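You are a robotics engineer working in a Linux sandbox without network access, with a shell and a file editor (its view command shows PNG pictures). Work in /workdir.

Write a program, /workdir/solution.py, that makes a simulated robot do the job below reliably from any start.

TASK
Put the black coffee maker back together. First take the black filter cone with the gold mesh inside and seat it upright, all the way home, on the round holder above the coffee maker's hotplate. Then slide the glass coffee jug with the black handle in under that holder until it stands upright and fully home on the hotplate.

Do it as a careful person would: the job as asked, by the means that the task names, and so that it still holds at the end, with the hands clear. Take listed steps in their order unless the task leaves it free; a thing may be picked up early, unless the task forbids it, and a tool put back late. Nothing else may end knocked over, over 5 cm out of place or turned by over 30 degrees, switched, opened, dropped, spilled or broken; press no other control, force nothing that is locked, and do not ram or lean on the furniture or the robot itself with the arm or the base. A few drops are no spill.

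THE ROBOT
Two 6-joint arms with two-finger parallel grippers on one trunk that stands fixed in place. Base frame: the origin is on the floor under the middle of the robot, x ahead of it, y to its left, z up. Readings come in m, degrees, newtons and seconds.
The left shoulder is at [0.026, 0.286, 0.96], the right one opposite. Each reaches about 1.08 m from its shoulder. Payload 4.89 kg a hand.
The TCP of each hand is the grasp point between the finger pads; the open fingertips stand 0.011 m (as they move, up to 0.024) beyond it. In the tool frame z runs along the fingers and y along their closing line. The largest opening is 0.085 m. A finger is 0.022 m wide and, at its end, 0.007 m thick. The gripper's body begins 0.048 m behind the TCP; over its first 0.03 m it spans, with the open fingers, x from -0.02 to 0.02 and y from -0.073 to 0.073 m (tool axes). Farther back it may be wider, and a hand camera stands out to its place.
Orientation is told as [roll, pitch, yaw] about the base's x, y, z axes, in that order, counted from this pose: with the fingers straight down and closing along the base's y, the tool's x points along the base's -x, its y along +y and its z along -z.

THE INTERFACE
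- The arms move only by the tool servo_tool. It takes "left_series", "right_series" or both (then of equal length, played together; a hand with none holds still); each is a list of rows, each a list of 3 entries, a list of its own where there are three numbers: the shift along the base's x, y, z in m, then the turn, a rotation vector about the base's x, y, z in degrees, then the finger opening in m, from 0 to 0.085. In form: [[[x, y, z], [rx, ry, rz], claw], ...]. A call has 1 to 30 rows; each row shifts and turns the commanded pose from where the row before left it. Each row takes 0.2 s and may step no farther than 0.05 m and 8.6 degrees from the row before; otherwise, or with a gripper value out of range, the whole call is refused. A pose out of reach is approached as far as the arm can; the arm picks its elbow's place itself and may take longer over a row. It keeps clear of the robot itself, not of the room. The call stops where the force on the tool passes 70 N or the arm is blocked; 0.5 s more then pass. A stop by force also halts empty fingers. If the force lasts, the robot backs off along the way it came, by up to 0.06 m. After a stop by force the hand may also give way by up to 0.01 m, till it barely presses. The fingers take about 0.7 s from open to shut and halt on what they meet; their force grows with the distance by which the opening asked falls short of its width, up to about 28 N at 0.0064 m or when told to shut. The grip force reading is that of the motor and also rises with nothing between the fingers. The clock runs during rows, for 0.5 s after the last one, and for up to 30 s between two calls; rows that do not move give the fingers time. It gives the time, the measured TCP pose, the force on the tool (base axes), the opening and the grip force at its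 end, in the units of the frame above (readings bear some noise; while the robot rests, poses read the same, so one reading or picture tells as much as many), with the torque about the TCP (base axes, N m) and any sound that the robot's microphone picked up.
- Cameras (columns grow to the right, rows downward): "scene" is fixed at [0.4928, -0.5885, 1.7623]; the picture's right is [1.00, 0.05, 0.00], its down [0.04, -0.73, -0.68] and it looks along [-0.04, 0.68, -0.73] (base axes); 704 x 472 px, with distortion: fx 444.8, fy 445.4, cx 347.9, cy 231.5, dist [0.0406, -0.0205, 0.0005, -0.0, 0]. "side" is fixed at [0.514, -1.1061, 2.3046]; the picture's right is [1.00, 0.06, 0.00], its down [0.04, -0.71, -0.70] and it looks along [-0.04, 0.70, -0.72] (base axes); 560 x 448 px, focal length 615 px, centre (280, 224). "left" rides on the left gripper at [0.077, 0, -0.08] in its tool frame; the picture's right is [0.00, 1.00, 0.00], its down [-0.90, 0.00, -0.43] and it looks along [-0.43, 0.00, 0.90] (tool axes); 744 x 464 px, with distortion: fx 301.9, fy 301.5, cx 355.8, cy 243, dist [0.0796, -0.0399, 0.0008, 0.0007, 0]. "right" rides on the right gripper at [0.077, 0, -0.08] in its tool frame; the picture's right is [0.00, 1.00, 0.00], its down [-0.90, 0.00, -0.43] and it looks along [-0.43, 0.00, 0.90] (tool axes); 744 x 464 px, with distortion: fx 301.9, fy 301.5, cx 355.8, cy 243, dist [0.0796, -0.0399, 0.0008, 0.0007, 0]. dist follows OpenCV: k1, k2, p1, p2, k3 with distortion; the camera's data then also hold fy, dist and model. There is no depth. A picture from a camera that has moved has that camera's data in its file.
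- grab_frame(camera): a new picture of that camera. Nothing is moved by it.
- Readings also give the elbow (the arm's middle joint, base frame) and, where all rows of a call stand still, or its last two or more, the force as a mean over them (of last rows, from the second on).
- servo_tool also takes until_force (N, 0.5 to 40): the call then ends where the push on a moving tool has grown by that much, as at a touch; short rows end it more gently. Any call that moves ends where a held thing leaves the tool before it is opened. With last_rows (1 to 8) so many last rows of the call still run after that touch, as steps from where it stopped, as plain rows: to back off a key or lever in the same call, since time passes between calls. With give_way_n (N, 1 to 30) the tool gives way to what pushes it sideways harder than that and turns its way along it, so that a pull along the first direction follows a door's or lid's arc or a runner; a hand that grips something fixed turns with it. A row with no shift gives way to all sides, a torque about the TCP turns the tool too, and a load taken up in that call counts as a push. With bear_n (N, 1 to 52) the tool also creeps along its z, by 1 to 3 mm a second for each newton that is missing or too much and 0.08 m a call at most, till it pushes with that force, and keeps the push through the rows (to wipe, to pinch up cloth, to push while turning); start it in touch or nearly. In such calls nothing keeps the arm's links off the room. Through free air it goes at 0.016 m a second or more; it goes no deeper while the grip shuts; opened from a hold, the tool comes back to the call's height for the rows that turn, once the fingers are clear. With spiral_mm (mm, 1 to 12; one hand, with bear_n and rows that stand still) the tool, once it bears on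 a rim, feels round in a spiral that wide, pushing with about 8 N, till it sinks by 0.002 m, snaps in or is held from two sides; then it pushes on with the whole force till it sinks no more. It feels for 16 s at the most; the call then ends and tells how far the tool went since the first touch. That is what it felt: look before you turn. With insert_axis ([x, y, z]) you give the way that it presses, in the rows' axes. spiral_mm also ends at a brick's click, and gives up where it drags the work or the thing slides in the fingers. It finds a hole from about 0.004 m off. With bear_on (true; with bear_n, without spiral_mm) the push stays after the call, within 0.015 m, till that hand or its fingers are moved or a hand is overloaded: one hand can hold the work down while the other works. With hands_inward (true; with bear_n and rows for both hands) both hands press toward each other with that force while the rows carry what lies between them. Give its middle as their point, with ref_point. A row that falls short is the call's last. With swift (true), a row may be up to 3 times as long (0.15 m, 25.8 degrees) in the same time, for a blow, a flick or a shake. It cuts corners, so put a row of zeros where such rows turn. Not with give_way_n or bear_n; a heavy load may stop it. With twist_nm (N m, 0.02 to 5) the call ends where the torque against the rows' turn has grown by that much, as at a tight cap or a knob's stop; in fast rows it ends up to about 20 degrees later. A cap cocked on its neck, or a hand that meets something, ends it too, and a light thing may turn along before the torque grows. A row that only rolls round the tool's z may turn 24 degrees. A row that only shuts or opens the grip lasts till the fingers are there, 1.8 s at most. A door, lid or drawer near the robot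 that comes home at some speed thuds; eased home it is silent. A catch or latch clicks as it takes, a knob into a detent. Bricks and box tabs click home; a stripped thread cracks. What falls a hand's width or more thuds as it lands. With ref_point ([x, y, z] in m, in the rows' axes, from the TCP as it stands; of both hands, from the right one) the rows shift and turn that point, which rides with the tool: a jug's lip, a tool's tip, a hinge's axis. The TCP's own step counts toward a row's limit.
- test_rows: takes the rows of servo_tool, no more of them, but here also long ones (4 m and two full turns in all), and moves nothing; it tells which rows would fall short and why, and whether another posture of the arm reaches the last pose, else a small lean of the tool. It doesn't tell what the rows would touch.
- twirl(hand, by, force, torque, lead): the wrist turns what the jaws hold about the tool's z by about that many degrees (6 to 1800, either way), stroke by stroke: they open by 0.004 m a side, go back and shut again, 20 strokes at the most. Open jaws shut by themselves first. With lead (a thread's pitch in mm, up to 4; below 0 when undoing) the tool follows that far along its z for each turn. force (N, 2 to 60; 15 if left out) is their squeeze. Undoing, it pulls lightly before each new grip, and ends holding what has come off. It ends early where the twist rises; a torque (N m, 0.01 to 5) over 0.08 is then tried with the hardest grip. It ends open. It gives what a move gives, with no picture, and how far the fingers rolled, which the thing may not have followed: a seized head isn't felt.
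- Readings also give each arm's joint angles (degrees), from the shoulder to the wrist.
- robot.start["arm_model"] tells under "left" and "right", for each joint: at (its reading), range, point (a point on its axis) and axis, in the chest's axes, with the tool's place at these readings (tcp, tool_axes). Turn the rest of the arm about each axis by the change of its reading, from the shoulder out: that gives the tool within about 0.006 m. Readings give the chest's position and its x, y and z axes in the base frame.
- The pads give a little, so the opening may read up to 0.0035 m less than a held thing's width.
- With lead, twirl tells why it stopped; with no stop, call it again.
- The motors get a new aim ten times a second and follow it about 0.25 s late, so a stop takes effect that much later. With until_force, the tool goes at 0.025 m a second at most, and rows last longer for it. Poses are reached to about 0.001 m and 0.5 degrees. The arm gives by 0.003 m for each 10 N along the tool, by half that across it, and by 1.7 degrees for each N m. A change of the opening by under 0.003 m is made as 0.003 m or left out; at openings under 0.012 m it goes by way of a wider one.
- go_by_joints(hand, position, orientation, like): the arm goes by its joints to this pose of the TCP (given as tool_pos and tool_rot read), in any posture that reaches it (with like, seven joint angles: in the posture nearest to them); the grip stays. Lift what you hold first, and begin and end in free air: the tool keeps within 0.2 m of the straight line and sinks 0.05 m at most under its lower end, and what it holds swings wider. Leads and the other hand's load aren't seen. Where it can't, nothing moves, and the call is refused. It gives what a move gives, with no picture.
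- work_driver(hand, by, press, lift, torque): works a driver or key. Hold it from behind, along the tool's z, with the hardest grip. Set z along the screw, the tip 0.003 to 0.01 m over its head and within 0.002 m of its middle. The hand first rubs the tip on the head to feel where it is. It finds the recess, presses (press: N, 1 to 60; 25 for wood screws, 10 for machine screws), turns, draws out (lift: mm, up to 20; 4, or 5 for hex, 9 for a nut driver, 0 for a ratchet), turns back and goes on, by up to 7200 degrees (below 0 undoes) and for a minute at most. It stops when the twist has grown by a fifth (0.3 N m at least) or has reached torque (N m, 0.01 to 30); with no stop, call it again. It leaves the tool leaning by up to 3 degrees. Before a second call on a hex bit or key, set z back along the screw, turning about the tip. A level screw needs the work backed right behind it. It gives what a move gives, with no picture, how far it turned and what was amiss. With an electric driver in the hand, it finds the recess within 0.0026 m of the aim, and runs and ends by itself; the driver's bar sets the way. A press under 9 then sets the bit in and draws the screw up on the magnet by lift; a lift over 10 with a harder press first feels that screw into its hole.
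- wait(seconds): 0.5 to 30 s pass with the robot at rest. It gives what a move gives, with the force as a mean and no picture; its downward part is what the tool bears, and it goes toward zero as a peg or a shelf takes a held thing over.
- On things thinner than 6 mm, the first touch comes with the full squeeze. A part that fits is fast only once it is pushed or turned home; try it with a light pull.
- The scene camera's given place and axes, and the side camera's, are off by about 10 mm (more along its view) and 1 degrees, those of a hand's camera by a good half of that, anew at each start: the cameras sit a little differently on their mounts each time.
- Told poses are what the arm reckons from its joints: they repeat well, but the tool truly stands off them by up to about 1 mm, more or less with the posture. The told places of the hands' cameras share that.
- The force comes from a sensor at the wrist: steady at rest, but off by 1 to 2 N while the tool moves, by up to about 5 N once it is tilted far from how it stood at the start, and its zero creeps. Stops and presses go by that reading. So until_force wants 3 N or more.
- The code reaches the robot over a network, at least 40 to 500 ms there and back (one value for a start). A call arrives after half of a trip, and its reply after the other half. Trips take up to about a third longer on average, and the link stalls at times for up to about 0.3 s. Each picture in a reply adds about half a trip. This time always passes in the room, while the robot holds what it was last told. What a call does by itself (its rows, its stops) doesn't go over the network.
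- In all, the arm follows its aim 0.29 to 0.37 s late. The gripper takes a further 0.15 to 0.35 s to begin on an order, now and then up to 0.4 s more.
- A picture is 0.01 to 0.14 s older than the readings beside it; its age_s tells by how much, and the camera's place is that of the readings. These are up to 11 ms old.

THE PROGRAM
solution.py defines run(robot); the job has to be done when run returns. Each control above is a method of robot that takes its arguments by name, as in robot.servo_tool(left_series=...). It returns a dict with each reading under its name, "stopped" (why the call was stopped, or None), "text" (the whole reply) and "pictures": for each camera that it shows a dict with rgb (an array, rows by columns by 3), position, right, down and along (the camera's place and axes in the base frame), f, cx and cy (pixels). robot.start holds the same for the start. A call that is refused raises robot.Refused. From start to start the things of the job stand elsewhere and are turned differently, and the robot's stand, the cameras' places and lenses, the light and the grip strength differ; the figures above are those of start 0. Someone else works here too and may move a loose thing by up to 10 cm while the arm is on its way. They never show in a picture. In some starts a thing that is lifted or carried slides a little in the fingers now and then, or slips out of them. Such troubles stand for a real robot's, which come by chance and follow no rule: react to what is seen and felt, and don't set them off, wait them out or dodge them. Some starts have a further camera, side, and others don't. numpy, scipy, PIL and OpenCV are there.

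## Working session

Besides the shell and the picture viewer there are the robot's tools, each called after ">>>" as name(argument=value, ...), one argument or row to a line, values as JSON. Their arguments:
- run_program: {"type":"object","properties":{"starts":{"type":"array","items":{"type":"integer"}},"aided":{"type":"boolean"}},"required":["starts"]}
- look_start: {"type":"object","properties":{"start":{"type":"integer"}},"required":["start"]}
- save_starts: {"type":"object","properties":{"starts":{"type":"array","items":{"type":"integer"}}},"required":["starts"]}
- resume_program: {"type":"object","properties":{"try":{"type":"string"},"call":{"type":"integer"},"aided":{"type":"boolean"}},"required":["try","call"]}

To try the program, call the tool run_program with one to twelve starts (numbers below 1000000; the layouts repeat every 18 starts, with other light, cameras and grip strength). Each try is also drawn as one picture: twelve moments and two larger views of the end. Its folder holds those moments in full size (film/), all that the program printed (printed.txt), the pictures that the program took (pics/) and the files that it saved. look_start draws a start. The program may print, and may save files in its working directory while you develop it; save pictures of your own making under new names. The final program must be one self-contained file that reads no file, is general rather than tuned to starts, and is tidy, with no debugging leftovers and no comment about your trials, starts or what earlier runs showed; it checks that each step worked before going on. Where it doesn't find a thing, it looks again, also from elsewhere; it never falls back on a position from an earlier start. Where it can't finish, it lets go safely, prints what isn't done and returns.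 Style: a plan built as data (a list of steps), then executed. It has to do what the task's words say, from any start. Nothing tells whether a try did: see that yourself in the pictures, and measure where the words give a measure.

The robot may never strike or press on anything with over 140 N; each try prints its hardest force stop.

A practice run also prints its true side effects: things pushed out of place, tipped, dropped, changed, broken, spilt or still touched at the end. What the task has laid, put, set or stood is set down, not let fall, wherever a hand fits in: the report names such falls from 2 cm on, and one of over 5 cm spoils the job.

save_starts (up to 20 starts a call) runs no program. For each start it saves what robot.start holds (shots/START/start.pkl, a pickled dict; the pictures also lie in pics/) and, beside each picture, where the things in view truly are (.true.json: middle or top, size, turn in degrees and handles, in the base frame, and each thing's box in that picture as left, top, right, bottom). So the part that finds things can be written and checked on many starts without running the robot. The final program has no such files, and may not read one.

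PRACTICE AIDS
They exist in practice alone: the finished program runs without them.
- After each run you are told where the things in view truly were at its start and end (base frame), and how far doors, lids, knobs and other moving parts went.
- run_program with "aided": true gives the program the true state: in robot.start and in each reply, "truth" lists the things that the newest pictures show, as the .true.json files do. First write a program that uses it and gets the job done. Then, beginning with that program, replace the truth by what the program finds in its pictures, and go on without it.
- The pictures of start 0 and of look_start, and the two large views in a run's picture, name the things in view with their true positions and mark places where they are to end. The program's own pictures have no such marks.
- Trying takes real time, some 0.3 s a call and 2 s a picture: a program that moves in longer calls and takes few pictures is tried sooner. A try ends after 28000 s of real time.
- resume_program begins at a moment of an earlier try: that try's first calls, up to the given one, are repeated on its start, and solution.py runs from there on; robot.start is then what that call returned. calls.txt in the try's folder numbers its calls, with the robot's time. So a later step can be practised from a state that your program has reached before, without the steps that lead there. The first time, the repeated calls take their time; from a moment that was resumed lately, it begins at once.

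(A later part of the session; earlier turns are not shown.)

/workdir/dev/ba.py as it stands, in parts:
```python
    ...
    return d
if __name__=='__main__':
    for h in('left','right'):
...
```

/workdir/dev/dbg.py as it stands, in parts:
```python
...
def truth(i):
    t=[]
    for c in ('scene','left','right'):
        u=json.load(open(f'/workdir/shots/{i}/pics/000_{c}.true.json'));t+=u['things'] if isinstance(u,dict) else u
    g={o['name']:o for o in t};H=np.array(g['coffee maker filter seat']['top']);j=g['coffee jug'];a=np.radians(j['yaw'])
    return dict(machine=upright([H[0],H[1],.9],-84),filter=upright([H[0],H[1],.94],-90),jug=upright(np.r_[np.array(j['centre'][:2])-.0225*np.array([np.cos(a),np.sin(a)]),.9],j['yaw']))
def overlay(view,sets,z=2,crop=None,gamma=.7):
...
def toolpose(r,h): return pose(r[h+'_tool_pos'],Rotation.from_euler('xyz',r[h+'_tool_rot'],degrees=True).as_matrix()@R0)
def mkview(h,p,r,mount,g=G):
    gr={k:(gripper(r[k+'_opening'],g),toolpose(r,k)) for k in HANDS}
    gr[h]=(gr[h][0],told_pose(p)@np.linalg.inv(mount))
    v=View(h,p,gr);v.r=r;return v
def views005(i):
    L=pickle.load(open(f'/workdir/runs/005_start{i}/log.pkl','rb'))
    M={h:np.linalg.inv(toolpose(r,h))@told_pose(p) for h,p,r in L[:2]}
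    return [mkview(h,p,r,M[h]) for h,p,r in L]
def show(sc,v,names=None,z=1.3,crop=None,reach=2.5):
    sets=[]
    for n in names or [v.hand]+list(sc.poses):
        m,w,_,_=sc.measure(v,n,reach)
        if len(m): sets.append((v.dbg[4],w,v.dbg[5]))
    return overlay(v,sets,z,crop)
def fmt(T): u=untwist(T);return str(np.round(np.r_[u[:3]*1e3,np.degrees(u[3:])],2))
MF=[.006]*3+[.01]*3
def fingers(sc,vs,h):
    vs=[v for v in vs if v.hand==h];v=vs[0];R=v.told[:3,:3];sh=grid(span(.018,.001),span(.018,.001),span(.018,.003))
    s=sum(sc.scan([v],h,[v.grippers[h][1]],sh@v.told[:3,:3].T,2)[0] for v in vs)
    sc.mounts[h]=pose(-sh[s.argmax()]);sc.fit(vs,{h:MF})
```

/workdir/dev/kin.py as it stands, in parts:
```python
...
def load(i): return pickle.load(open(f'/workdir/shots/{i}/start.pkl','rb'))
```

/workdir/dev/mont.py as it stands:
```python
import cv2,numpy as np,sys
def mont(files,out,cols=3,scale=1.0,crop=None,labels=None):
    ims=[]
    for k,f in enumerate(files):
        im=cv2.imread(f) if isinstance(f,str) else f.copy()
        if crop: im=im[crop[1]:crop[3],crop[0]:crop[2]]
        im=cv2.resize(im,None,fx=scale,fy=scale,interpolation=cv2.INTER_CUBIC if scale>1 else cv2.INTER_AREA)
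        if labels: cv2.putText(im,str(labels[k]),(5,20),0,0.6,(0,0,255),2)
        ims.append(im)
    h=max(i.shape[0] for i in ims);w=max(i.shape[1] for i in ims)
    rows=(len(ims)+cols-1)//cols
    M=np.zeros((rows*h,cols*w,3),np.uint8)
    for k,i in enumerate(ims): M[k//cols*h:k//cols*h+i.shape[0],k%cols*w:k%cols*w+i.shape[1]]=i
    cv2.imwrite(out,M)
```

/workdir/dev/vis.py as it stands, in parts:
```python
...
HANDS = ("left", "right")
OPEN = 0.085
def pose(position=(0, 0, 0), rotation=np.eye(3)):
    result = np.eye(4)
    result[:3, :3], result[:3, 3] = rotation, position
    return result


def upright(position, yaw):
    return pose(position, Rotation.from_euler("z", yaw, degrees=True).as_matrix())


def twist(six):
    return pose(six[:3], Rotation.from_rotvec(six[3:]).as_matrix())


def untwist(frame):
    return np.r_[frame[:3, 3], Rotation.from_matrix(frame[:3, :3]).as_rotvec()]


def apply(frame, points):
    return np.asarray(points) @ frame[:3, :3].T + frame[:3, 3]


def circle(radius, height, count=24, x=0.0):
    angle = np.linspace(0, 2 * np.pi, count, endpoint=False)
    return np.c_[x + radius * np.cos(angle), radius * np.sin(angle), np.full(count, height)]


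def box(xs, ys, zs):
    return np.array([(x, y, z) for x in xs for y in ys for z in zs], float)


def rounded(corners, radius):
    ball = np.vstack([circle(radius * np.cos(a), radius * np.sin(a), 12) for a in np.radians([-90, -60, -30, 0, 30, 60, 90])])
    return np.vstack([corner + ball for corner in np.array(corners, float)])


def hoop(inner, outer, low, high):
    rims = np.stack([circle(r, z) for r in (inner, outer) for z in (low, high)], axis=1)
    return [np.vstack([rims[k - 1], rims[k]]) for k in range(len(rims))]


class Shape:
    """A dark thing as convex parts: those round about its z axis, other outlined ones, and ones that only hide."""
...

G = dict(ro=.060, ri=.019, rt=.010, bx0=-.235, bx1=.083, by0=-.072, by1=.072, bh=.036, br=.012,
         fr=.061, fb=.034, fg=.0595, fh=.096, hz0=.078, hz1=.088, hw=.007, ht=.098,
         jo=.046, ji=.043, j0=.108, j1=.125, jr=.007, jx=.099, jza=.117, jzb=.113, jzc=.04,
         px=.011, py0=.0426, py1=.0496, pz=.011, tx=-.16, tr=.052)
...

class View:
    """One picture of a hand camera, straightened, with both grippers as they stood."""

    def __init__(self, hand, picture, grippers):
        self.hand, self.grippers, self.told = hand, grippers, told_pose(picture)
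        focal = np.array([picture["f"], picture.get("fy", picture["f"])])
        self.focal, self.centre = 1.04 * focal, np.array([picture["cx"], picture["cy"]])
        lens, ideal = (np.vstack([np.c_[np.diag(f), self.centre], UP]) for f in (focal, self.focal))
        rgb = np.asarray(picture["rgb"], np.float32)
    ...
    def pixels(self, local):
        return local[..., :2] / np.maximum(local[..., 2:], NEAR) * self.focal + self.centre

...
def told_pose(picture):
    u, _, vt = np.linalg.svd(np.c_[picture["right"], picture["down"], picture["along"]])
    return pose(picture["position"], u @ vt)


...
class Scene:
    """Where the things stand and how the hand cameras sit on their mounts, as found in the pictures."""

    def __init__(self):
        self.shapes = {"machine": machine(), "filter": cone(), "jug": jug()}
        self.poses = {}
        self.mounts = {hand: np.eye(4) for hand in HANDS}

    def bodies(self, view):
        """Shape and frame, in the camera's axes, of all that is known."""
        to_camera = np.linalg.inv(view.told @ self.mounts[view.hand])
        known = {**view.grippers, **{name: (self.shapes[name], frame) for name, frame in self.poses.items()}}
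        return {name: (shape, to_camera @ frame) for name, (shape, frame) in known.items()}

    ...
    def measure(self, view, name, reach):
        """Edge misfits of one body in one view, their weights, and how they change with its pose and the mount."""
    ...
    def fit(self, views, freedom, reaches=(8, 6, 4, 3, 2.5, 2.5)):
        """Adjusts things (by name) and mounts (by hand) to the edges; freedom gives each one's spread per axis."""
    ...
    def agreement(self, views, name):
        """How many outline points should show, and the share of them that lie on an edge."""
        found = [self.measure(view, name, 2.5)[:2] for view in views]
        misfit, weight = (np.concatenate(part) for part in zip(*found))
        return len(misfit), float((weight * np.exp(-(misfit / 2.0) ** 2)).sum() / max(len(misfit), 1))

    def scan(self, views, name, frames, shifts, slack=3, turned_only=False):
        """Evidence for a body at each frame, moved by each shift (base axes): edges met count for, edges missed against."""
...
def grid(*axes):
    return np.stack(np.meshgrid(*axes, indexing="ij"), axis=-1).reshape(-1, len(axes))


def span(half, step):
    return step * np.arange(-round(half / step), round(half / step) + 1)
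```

View /workdir/dev/m1.png

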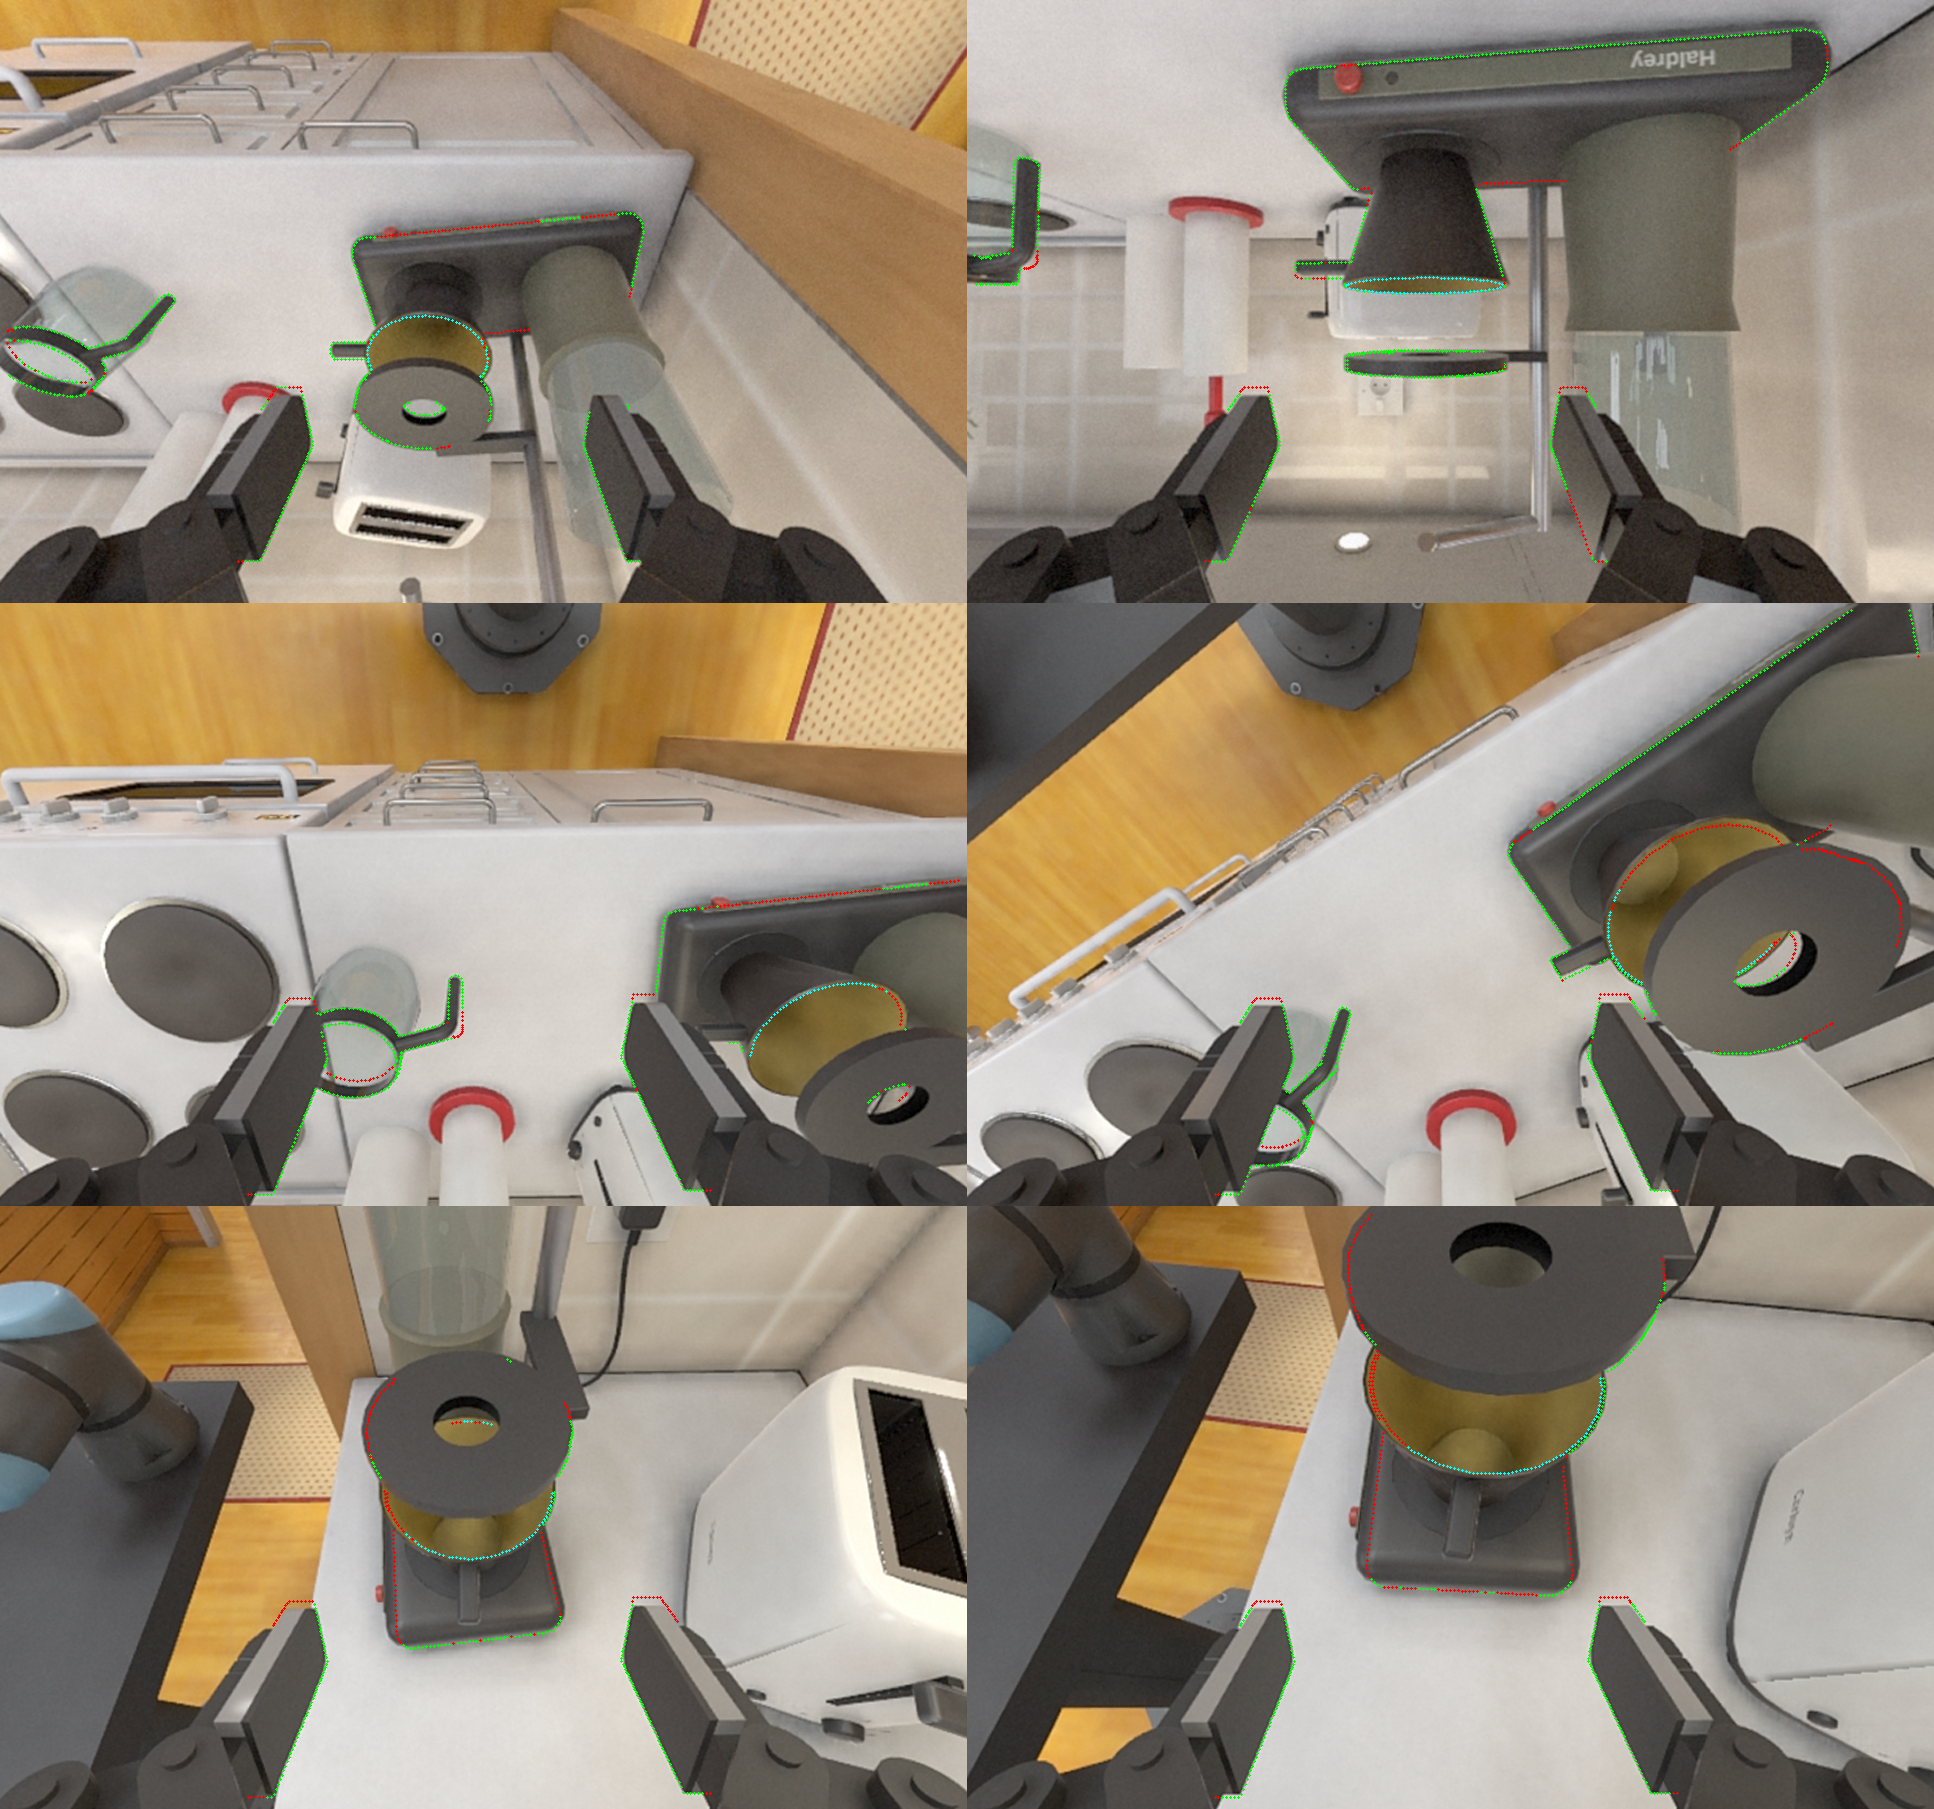

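```bash
cd /workdir/dev; python - <<'E'
s=open('vis.py').read()
i=s.index('G = dict(');j=s.index('class View:')
s=s[:i]+'''G = dict(ro=.061, ri=.019, rt=.010, bx0=-.235, bx1=.083, by0=-.076, by1=.076, bh=.036, br=.012, bz=0.,
         fr=.062, fb=.034, fg=.0605, fh=.096, hz0=.078, hz1=.087, hw=.007, ht=.098,
         jo=.046, ji=.045, j0=.108, j1=.125, jr=.007, jza=.117, jbx=.092, jzb=.114, jcx=.099, jzc=.10, jdx=.099, jzd=.04,
         px=.011, py0=.0426, py1=.0496, pz=.011, pr=.003, pl=.0375)
import os, pickle
if os.path.exists('/workdir/dev/G.pkl'): G.update(pickle.load(open('/workdir/dev/G.pkl', 'rb')))


def machine(g=G):
    r = g['br']
    base = rounded(box((g['bx0'] + r, g['bx1'] - r), (g['by0'] + r, g['by1'] - r), (g['bz'] + r, g['bh'] - r)), r)
    return Shape(hoop(g['ri'], g['ro'], .198 - g['rt'], .198), [base],
                 [np.vstack([circle(.052, z, x=-.16) for z in (.036, .17)]),
                  box((-.085, 0), (.045, .075), (.186, .198))])


def cone(g=G):
    return Shape([np.vstack([circle(g['fb'], 0), circle(g['fr'], g['fh'])])],
                 [box((.05, g['ht']), (-g['hw'], g['hw']), (g['hz0'], g['hz1']))], gold_rim=circle(g['fg'], g['fh']))


def jug(g=G):
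    path = [(.05, 0, g['jza']), (g['jbx'], 0, g['jzb']), (g['jcx'], 0, g['jzc']), (g['jdx'], 0, g['jzd'])]
    return Shape(hoop(g['ji'], g['jo'], g['j0'], g['j1']), [rounded(pair, g['jr']) for pair in zip(path, path[1:])])


def gripper(opening, g=G):
    shut = OPEN - min(opening, OPEN)
    tip = g['pz'] + 0.013 * (1 - (1 - shut / OPEN) ** 2)
    inner, outer = g['py0'] - shut / 2, g['py1'] - shut / 2
    pads, links = [], []
    for side in (-1, 1):
        faces = (side * inner, side * outer)
        pads.append(np.vstack([box((-g['px'], g['px']), faces, (tip - g['pl'], tip - g['pr'])),
                               box((g['pr'] - g['px'], g['px'] - g['pr']), faces, (tip,))]))
        links.append(np.vstack([box((-.008, .008), (side * outer, side * (outer + .004)), (tip - .006,)),
                                box((-.014, .014), (side * outer, side * (outer + .012)), (tip - .04,))]))
        links.append(np.vstack([box((-.019, .019), (side * (inner + .002), side * (outer + .025)), (tip - .042,)),
                                box((-.019, .019), (0, side * .07), (-.09,))]))
    body = [np.vstack([circle(.04, z) for z in (-.085, -.28)]), box((-.058, 0), (-.015, .015), (-.085, -.125))]
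    return Shape((), pads, links + body)


'''+s[j:]
open('vis.py','w').write(s)
E
cat > geo.py <<'E'
from dbg import *
cal=pickle.load(open('cal.pkl','rb'));keys=list(G);G0=dict(G)
data=[]
for i in cal:
    vs=views005(i);sc=Scene();sc.mounts,sc.poses=cal[i]
    use=[vs[k] for k in (0,1,2,3,4,5,8,9,10,11,12,13,14)]
    for v in use: v.t0=v.told.copy();v.e=np.zeros(6)
    data.append((i,sc,use))
mk=dict(machine=machine,filter=cone,jug=jug)
for reach in (8,7,6,5,4,3,3,2.5,2.5):
    nG=len(keys);N=nG+sum(18+6*len(u) for _,_,u in data);A=np.zeros((N,N));b=np.zeros(N)
    A[range(nG),range(nG)]=.004**-2;b[:nG]=-np.array([G[k]-G0[k] for k in keys])/.004**2
    def dpts(f): p=f(G).points;return np.array([(f({**G,k:G[k]+1e-5}).points-p)/1e-5 for k in keys])
    D={n:dpts(f) for n,f in mk.items()};D['left']=D['right']=dpts(lambda g:gripper(.085,g))
    o=nG;slots=[];stat={}
    for i,sc,use in data:
        sc.shapes={n:f(G) for n,f in mk.items()};T=truth(i)
        for k,(sg,cur) in enumerate([(MF,untwist(sc.mounts['left'])),(MF,untwist(sc.mounts['right'])),([.0005,.0005,1e-5,1e-5,1e-5,.008],untwist(np.linalg.inv(T['jug'])@sc.poses['jug']))]+[([.0005]*3+[.001]*3,v.e) for v in use]):
            s=slice(o+6*k,o+6*k+6);A[s,s]+=np.diag(np.array(sg)**-2.);b[s]-=cur*np.array(sg)**-2.
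        for k,v in enumerate(use):
            v.grippers={h:(gripper(v.r[h+'_opening'],G),v.grippers[h][1]) for h in HANDS}
            for n in (v.hand,*mk):
                m,w,Jp,Jm=sc.measure(v,n,reach)
                if not len(m):continue
                f,s2,sh,slope,_,_=v.dbg;R=sc.bodies(v)[n][1][:3,:3]
                J=np.zeros((len(m),N));J[:,:nG]=np.einsum('kni,ni->nk',D[n][:,f]*sh+D[n][:,s2]*(1-sh),slope@R)
                hh=HANDS.index(v.hand);J[:,o+6*hh:o+6*hh+6]=Jm
                if n=='jug':J[:,o+12:o+18]=Jp
                if n!=v.hand:J[:,o+18+6*k:o+24+6*k]=Jm
                w=w/(1+(2.5*m/reach)**2)/1.5**2;A+=J.T@(J*w[:,None]);b+=J.T@(w*m)
                stat.setdefault(n,[]).append((len(m),w.sum()*2.25,(w*m*m).sum()*2.25))
        slots.append(o);o+=18+6*len(use)
    x=np.linalg.solve(A,b)
    for k,dx in zip(keys,x):G[k]+=dx
    for (i,sc,use),o in zip(data,slots):
        for k,h in enumerate(HANDS):sc.mounts[h]=sc.mounts[h]@twist(x[o+6*k:o+6*k+6])
        sc.poses['jug']=sc.poses['jug']@twist(x[o+12:o+18])
        for k,v in enumerate(use):
            own=np.linalg.inv(v.told)@v.grippers[v.hand][1];v.e=v.e+x[o+18+6*k:o+24+6*k];v.told=v.t0@twist(v.e);v.grippers[v.hand]=(v.grippers[v.hand][0],v.told@own)
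    print(reach,{n:(round(s[1]/s[0],2),round(np.sqrt(s[2]/s[1]),2)) for n,s in ((n,np.sum(s,0).tolist()) for n,s in stat.items())})
print({k:round(float(v)*1e3,1) for k,v in G.items()})
for i,sc,use in data:
    print(i,[fmt(sc.mounts[h]) for h in HANDS],np.abs([v.e for v in use]).max(0)*[1e3,1e3,1e3,57,57,57])
pickle.dump(G,open('G.pkl','wb'));pickle.dump({i:(sc.mounts,sc.poses) for i,sc,u in data},open('cal.pkl','wb'))
i,sc,use=data[1]
mont([show(sc,use[k]) for k in (2,5,6,7,9,12)],'m1.png',2)
E
python geo.py
```

```text
8 {'left': (0.83, np.float64(0.82)), 'machine': (0.67, np.float64(1.83)), 'filter': (0.82, np.float64(1.34)), 'jug': (0.78, np.float64(1.39)), 'right': (0.76, np.float64(1.16))}
7 {'left': (0.86, np.float64(0.47)), 'machine': (0.79, np.float64(1.0)), 'filter': (0.93, np.float64(0.52)), 'jug': (0.85, np.float64(0.83)), 'right': (0.82, np.float64(0.62))}
6 {'left': (0.86, np.float64(0.4)), 'machine': (0.78, np.float64(0.88)), 'filter': (0.92, np.float64(0.51)), 'jug': (0.84, np.float64(0.77)), 'right': (0.82, np.float64(0.49))}
5 {'left': (0.85, np.float64(0.34)), 'machine': (0.76, np.float64(0.79)), 'filter': (0.9, np.float64(0.49)), 'jug': (0.81, np.float64(0.71)), 'right': (0.82, np.float64(0.42))}
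4 {'left': (0.84, np.float64(0.3)), 'machine': (0.74, np.float64(0.7)), 'filter': (0.88, np.float64(0.47)), 'jug': (0.78, np.float64(0.65)), 'right': (0.81, np.float64(0.35))}
3 {'left': (0.83, np.float64(0.26)), 'machine': (0.69, np.float64(0.58)), 'filter': (0.85, np.float64(0.43)), 'jug': (0.73, np.float64(0.58)), 'right': (0.79, np.float64(0.3))}
3 {'left': (0.83, np.float64(0.26)), 'machine': (0.7, np.float64(0.58)), 'filter': (0.86, np.float64(0.41)), 'jug': (0.73, np.float64(0.58)), 'right': (0.79, np.float64(0.29))}
2.5 {'left': (0.82, np.float64(0.24)), 'machine': (0.68, np.float64(0.49)), 'filter': (0.84, np.float64(0.37)), 'jug': (0.7, np.float64(0.52)), 'right': (0.78, np.float64(0.26))}
2.5 {'left': (0.82, np.float64(0.24)), 'machine': (0.69, np.float64(0.45)), 'filter': (0.85, np.float64(0.35)), 'jug': (0.7, np.float64(0.52)), 'right': (0.78, np.float64(0.26))}
{'ro': 61.7, 'ri': 19.9, 'rt': 9.7, 'bx0': -233.7, 'bx1': 84.0, 'by0': -80.2, 'by1': 79.4, 'bh': 39.9, 'br': 17.5, 'bz': 2.4, 'fr': 63.8, 'fb': 30.6, 'fg': 62.1, 'fh': 95.3, 'hz0': 76.1, 'hz1': 85.3, 'hw': 5.8, 'ht': 98.8, 'jo': 46.8, 'ji': 46.3, 'j0': 108.3, 'j1': 123.5, 'jr': 6.5, 'jza': 116.1, 'jbx': 87.7, 'jzb': 112.3, 'jcx': 95.2, 'jzc': 102.2, 'jdx': 97.8, 'jzd': 38.2, 'px': 10.7, 'py0': 42.1, 'py1': 48.7, 'pz': 10.4, 'pr': 2.9, 'pl': 36.9}
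0 ['[ 5.36 -2.13 -7.58 -0.75 -0.21  0.11]', '[-2.79 -0.67  2.52 -0.19 -0.48  0.69]'] [1.6674 1.5846 1.0018 0.0665 0.1044 0.0474]
10 ['[ 0.64 -0.41  5.5  -0.38  0.39  0.57]', '[-3.73  4.62 -8.96 -0.48 -0.14 -0.19]'] [1.0294 1.1071 0.7976 0.069  0.0405 0.0726]
14 ['[ 1.5   7.77 -0.86 -0.02  0.25 -0.05]', '[ 6.72 -6.76  5.41  0.53  0.19 -0.28]'] [0.4746 0.6107 0.3909 0.0392 0.0309 0.034 ]
```

View /workdir/dev/m1.png

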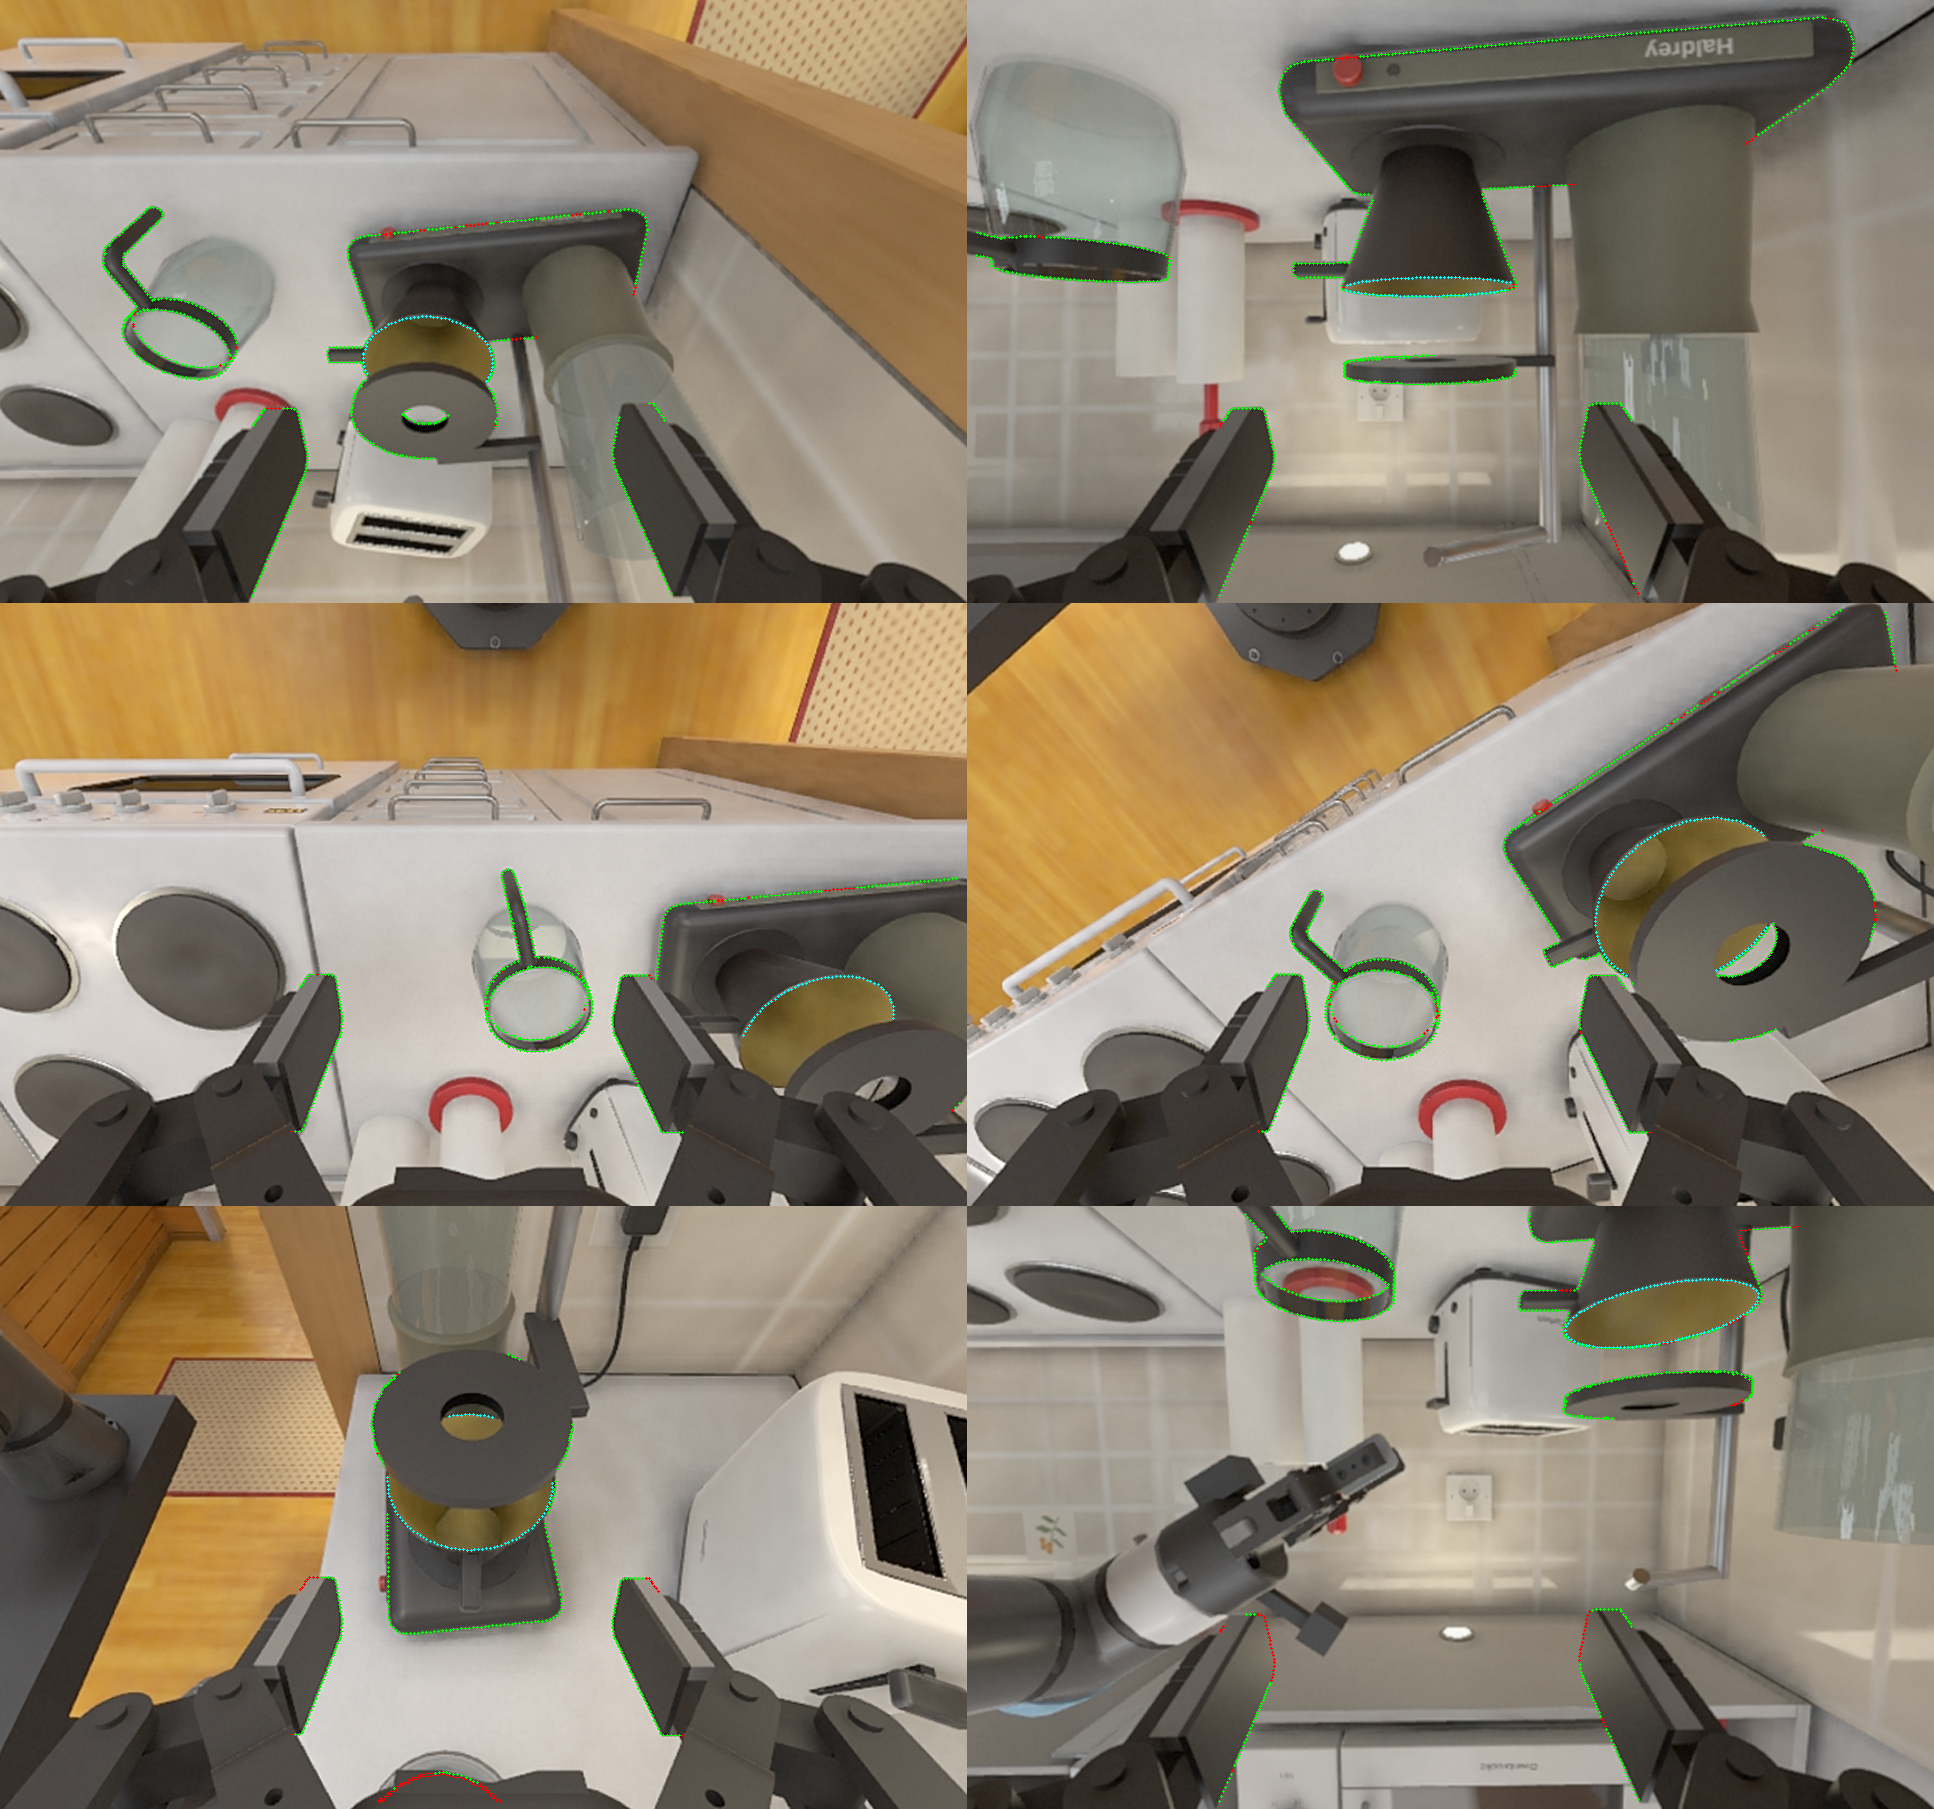

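```bash
cd /workdir/dev; sed -i 's/circle(.04, z) for z in (-.085, -.28)/circle(.04, z) for z in (-.07, -.28)/' vis.py; cat > srch.py <<'E'
from dbg import *
STAND=[.02,.02,1e-4,1e-4,1e-4,.3]
def search(sc,views,name,middle,half,slack=3,keep=4):
    cells=np.array(middle)+grid(span(half[0],.06),span(half[1],.06),[0])
    shifts=grid(span(.028,.004),span(.028,.004),[0])
    sc.poses.pop(name,None)
    scores=sc.scan(views,name,[pose(c) for c in cells],shifts,slack,True).ravel()
    places=(cells[:,None]+shifts).reshape(-1,3)
    found=[]
    for _ in range(keep):
        place=places[scores.argmax()];s0=scores.max();scores[np.linalg.norm(places-place,axis=1)<.025]=-np.inf
        frames=[upright(place,y) for y in range(0,360,4)];sh=grid(span(.004,.002),span(.004,.002),[0])
        s=sc.scan(views,name,frames,sh,slack);k,j=np.unravel_index(s.argmax(),s.shape)
        sc.poses[name]=pose(sh[j])@frames[k];sc.fit(views,{name:STAND})
        n,a=sc.agreement(views,name);found.append((n*(a-.25),n,a,s0,sc.poses.pop(name)))
    found.sort(key=lambda f:-f[0]);sc.poses[name]=found[0][-1]
    return found
if __name__=='__main__':
  import time,sys
  for i in map(int,sys.argv[1:]):
    r=pickle.load(open(f'../shots/{i}/start.pkl','rb'));t=time.time()
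    vs=[mkview(h,r['pictures'][h],r,np.linalg.inv(toolpose(r,h))@told_pose(r['pictures'][h])) for h in HANDS]
    sc=Scene();T=truth(i);o=f'{i} '
    for h in HANDS: fingers(sc,vs,h);o+='%.2f '%sc.agreement([v for v in vs if v.hand==h],h)[1]
    for n in ('machine','filter','jug'):
        H=sc.poses['machine'][:3,3] if n!='machine' else None
        f=search(sc,vs,n,*{'machine':lambda:((.6,.15,.9),(.18,.24)),'filter':lambda:(H+[0,0,.04],(.06,.06)),'jug':lambda:(H+[0.03,-.33,0],(.18,.24))}[n]())
        e=untwist(np.linalg.inv(T[n])@sc.poses[n]);o+='| %s e=%.1f,%.1f° n=%d a=%.2f s=%d/%d '%(n[0],np.linalg.norm(e[:3])*1e3,np.degrees(e[5]),f[0][1],f[0][2],f[0][0],f[1][0])
    print(o,'%.1fs'%(time.time()-t),flush=True)
E
export OMP_NUM_THREADS=1; (python srch.py 0 1 2 3 4 5 6 7 8 > a.txt & python srch.py 9 10 11 12 13 14 15 16 17 > b.txt; wait); cat a.txt b.txt
```

```text
0 0.91 0.83 | m e=4.1,-1.1° n=393 a=0.53 s=110/-14 | f e=5.2,-1.5° n=112 a=0.84 s=66/45 | j e=3.4,2.4° n=384 a=0.58 s=126/11  5.1s
1 0.84 0.79 | m e=2.0,-1.9° n=393 a=0.55 s=118/8 | f e=2.4,0.2° n=112 a=0.81 s=63/0 | j e=3.4,-2.1° n=291 a=0.60 s=102/8  5.1s
2 0.94 0.92 | m e=2.4,-1.2° n=408 a=0.63 s=154/-17 | f e=1.9,0.0° n=132 a=0.94 s=90/90 | j e=2.5,-0.5° n=371 a=0.78 s=196/11  5.0s
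3 0.87 0.72 | m e=3.7,-2.0° n=380 a=0.56 s=119/-17 | f e=2.7,0.4° n=127 a=0.88 s=80/64 | j e=4.6,0.0° n=416 a=0.77 s=215/27  4.9s
4 0.88 0.66 | m e=2.4,-0.5° n=334 a=0.59 s=115/8 | f e=1.7,0.2° n=100 a=0.87 s=61/0 | j e=1.9,0.7° n=232 a=0.81 s=130/20  4.8s
5 0.89 0.82 | m e=2.1,-0.6° n=381 a=0.56 s=119/-16 | f e=1.9,0.4° n=110 a=0.73 s=53/52 | j e=2.8,-0.4° n=407 a=0.62 s=150/18  4.8s
6 0.90 0.85 | m e=1.1,-1.4° n=406 a=0.58 s=132/0 | f e=1.6,10.3° n=158 a=0.75 s=78/-3 | j e=1.7,-0.6° n=414 a=0.63 s=159/0  5.3s
7 0.87 0.84 | m e=2.6,-0.5° n=355 a=0.53 s=100/-14 | f e=0.7,-2.8° n=109 a=0.69 s=48/28 | j e=3.8,-4.1° n=172 a=0.70 s=77/20  5.0s
8 0.96 0.79 | m e=1.4,-1.4° n=439 a=0.54 s=129/-10 | f e=1.3,0.3° n=145 a=0.78 s=76/0 | j e=0.9,-1.2° n=361 a=0.75 s=179/9  5.1s
9 0.84 0.79 | m e=1.1,-1.7° n=394 a=0.56 s=123/-26 | f e=1.4,0.8° n=131 a=0.85 s=78/-3 | j e=0.6,-0.4° n=354 a=0.80 s=193/11  5.0s
10 0.95 0.73 | m e=3.3,-2.0° n=339 a=0.64 s=131/12 | f e=2.6,-0.4° n=105 a=0.96 s=74/73 | j e=1.7,-0.1° n=328 a=0.87 s=201/23  5.0s
11 0.87 0.69 | m e=4.0,-2.7° n=411 a=0.51 s=105/-10 | f e=4.0,-0.4° n=109 a=0.80 s=59/0 | j e=0.4,2.9° n=398 a=0.52 s=106/17  4.7s
12 0.94 0.71 | m e=4.3,-3.2° n=397 a=0.55 s=118/9 | f e=4.5,-0.0° n=121 a=0.88 s=76/0 | j e=3.9,-2.0° n=430 a=0.62 s=157/16  5.0s
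13 0.94 0.71 | m e=4.2,0.3° n=383 a=0.62 s=140/-17 | f e=1.5,4.3° n=115 a=0.53 s=31/0 | j e=2.4,1.1° n=345 a=0.56 s=108/8  4.8s
14 0.93 0.97 | m e=3.6,-0.1° n=452 a=0.61 s=161/-10 | f e=3.2,-2.4° n=132 a=0.80 s=72/72 | j e=3.3,1.4° n=441 a=0.66 s=178/9  5.1s
15 0.84 0.84 | m e=2.6,-3.1° n=425 a=0.51 s=110/-18 | f e=1.8,-1.3° n=126 a=0.77 s=65/0 | j e=2.3,-0.3° n=278 a=0.71 s=127/9  5.2s
16 0.94 0.71 | m e=3.2,-0.0° n=387 a=0.56 s=120/-18 | f e=3.0,1.2° n=89 a=0.75 s=44/43 | j e=4.0,0.8° n=409 a=0.62 s=151/13  5.2s
17 0.92 0.70 | m e=3.0,-2.6° n=350 a=0.52 s=95/-12 | f e=3.0,0.5° n=114 a=0.77 s=59/0 | j e=2.5,0.7° n=393 a=0.55 s=119/18  4.8s
```

```bash
cd /workdir/dev; cat > t5.py <<'E'
from dbg import *
cal=pickle.load(open('cal.pkl','rb'))
vs=views005(10);sc=Scene();sc.mounts,sc.poses=cal[10]
for v in vs[2:14]:
    print(fmt(np.linalg.inv(toolpose(v.r,v.hand))@v.grippers[v.hand][1]),end=' ')
ims=[]
for k in (5,14,4,0):
    v=vs[k];C=np.linalg.inv(v.told@sc.mounts[v.hand])@sc.poses['machine'];sets=[]
    P=np.vstack([[[0,0,z] for z in (.30,.32,.33,.34,.36)],[[x,0,.33] for x in (-.06,-.04,-.02,.02,.04)]]);at=v.pixels(apply(C,P))
    c=at[2].astype(int);c=np.clip(c,[110,80],[744-110,464-80])
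    ims.append(overlay(v,[(at,np.zeros(len(at)),np.zeros(len(at)))],4,(c[0]-110,c[1]-80,c[0]+110,c[1]+80)))
mont(ims,'m1.png',2)
E
python t5.py
```

```text
[ 0.28 -0.21 -0.38 -0.02 -0.02  0.02] [ 0.58  0.01 -0.52 -0.06  0.03  0.03] [-0.24 -0.46 -0.41  0.03  0.04  0.02] [-0.02 -0.34 -0.8  -0.04  0.    0.05] [ 0.29 -0.15  1.38  0.13 -0.06  0.01] [-0.05 -0.18  0.87  0.11 -0.05  0.03] [-0.27  0.07  0.13 -0.01 -0.08 -0.05] [-0.36  0.46 -0.31 -0.07 -0.01 -0.04] [ 1.16  1.48 -0.07  0.05  0.08  0.04] [ 0.95  1.4  -0.19  0.04  0.06 -0.03] [ 0.95  1.45 -0.62  0.06 -0.02 -0.05] [ 1.53  1.45 -0.45  0.05  0.01 -0.04] 
```

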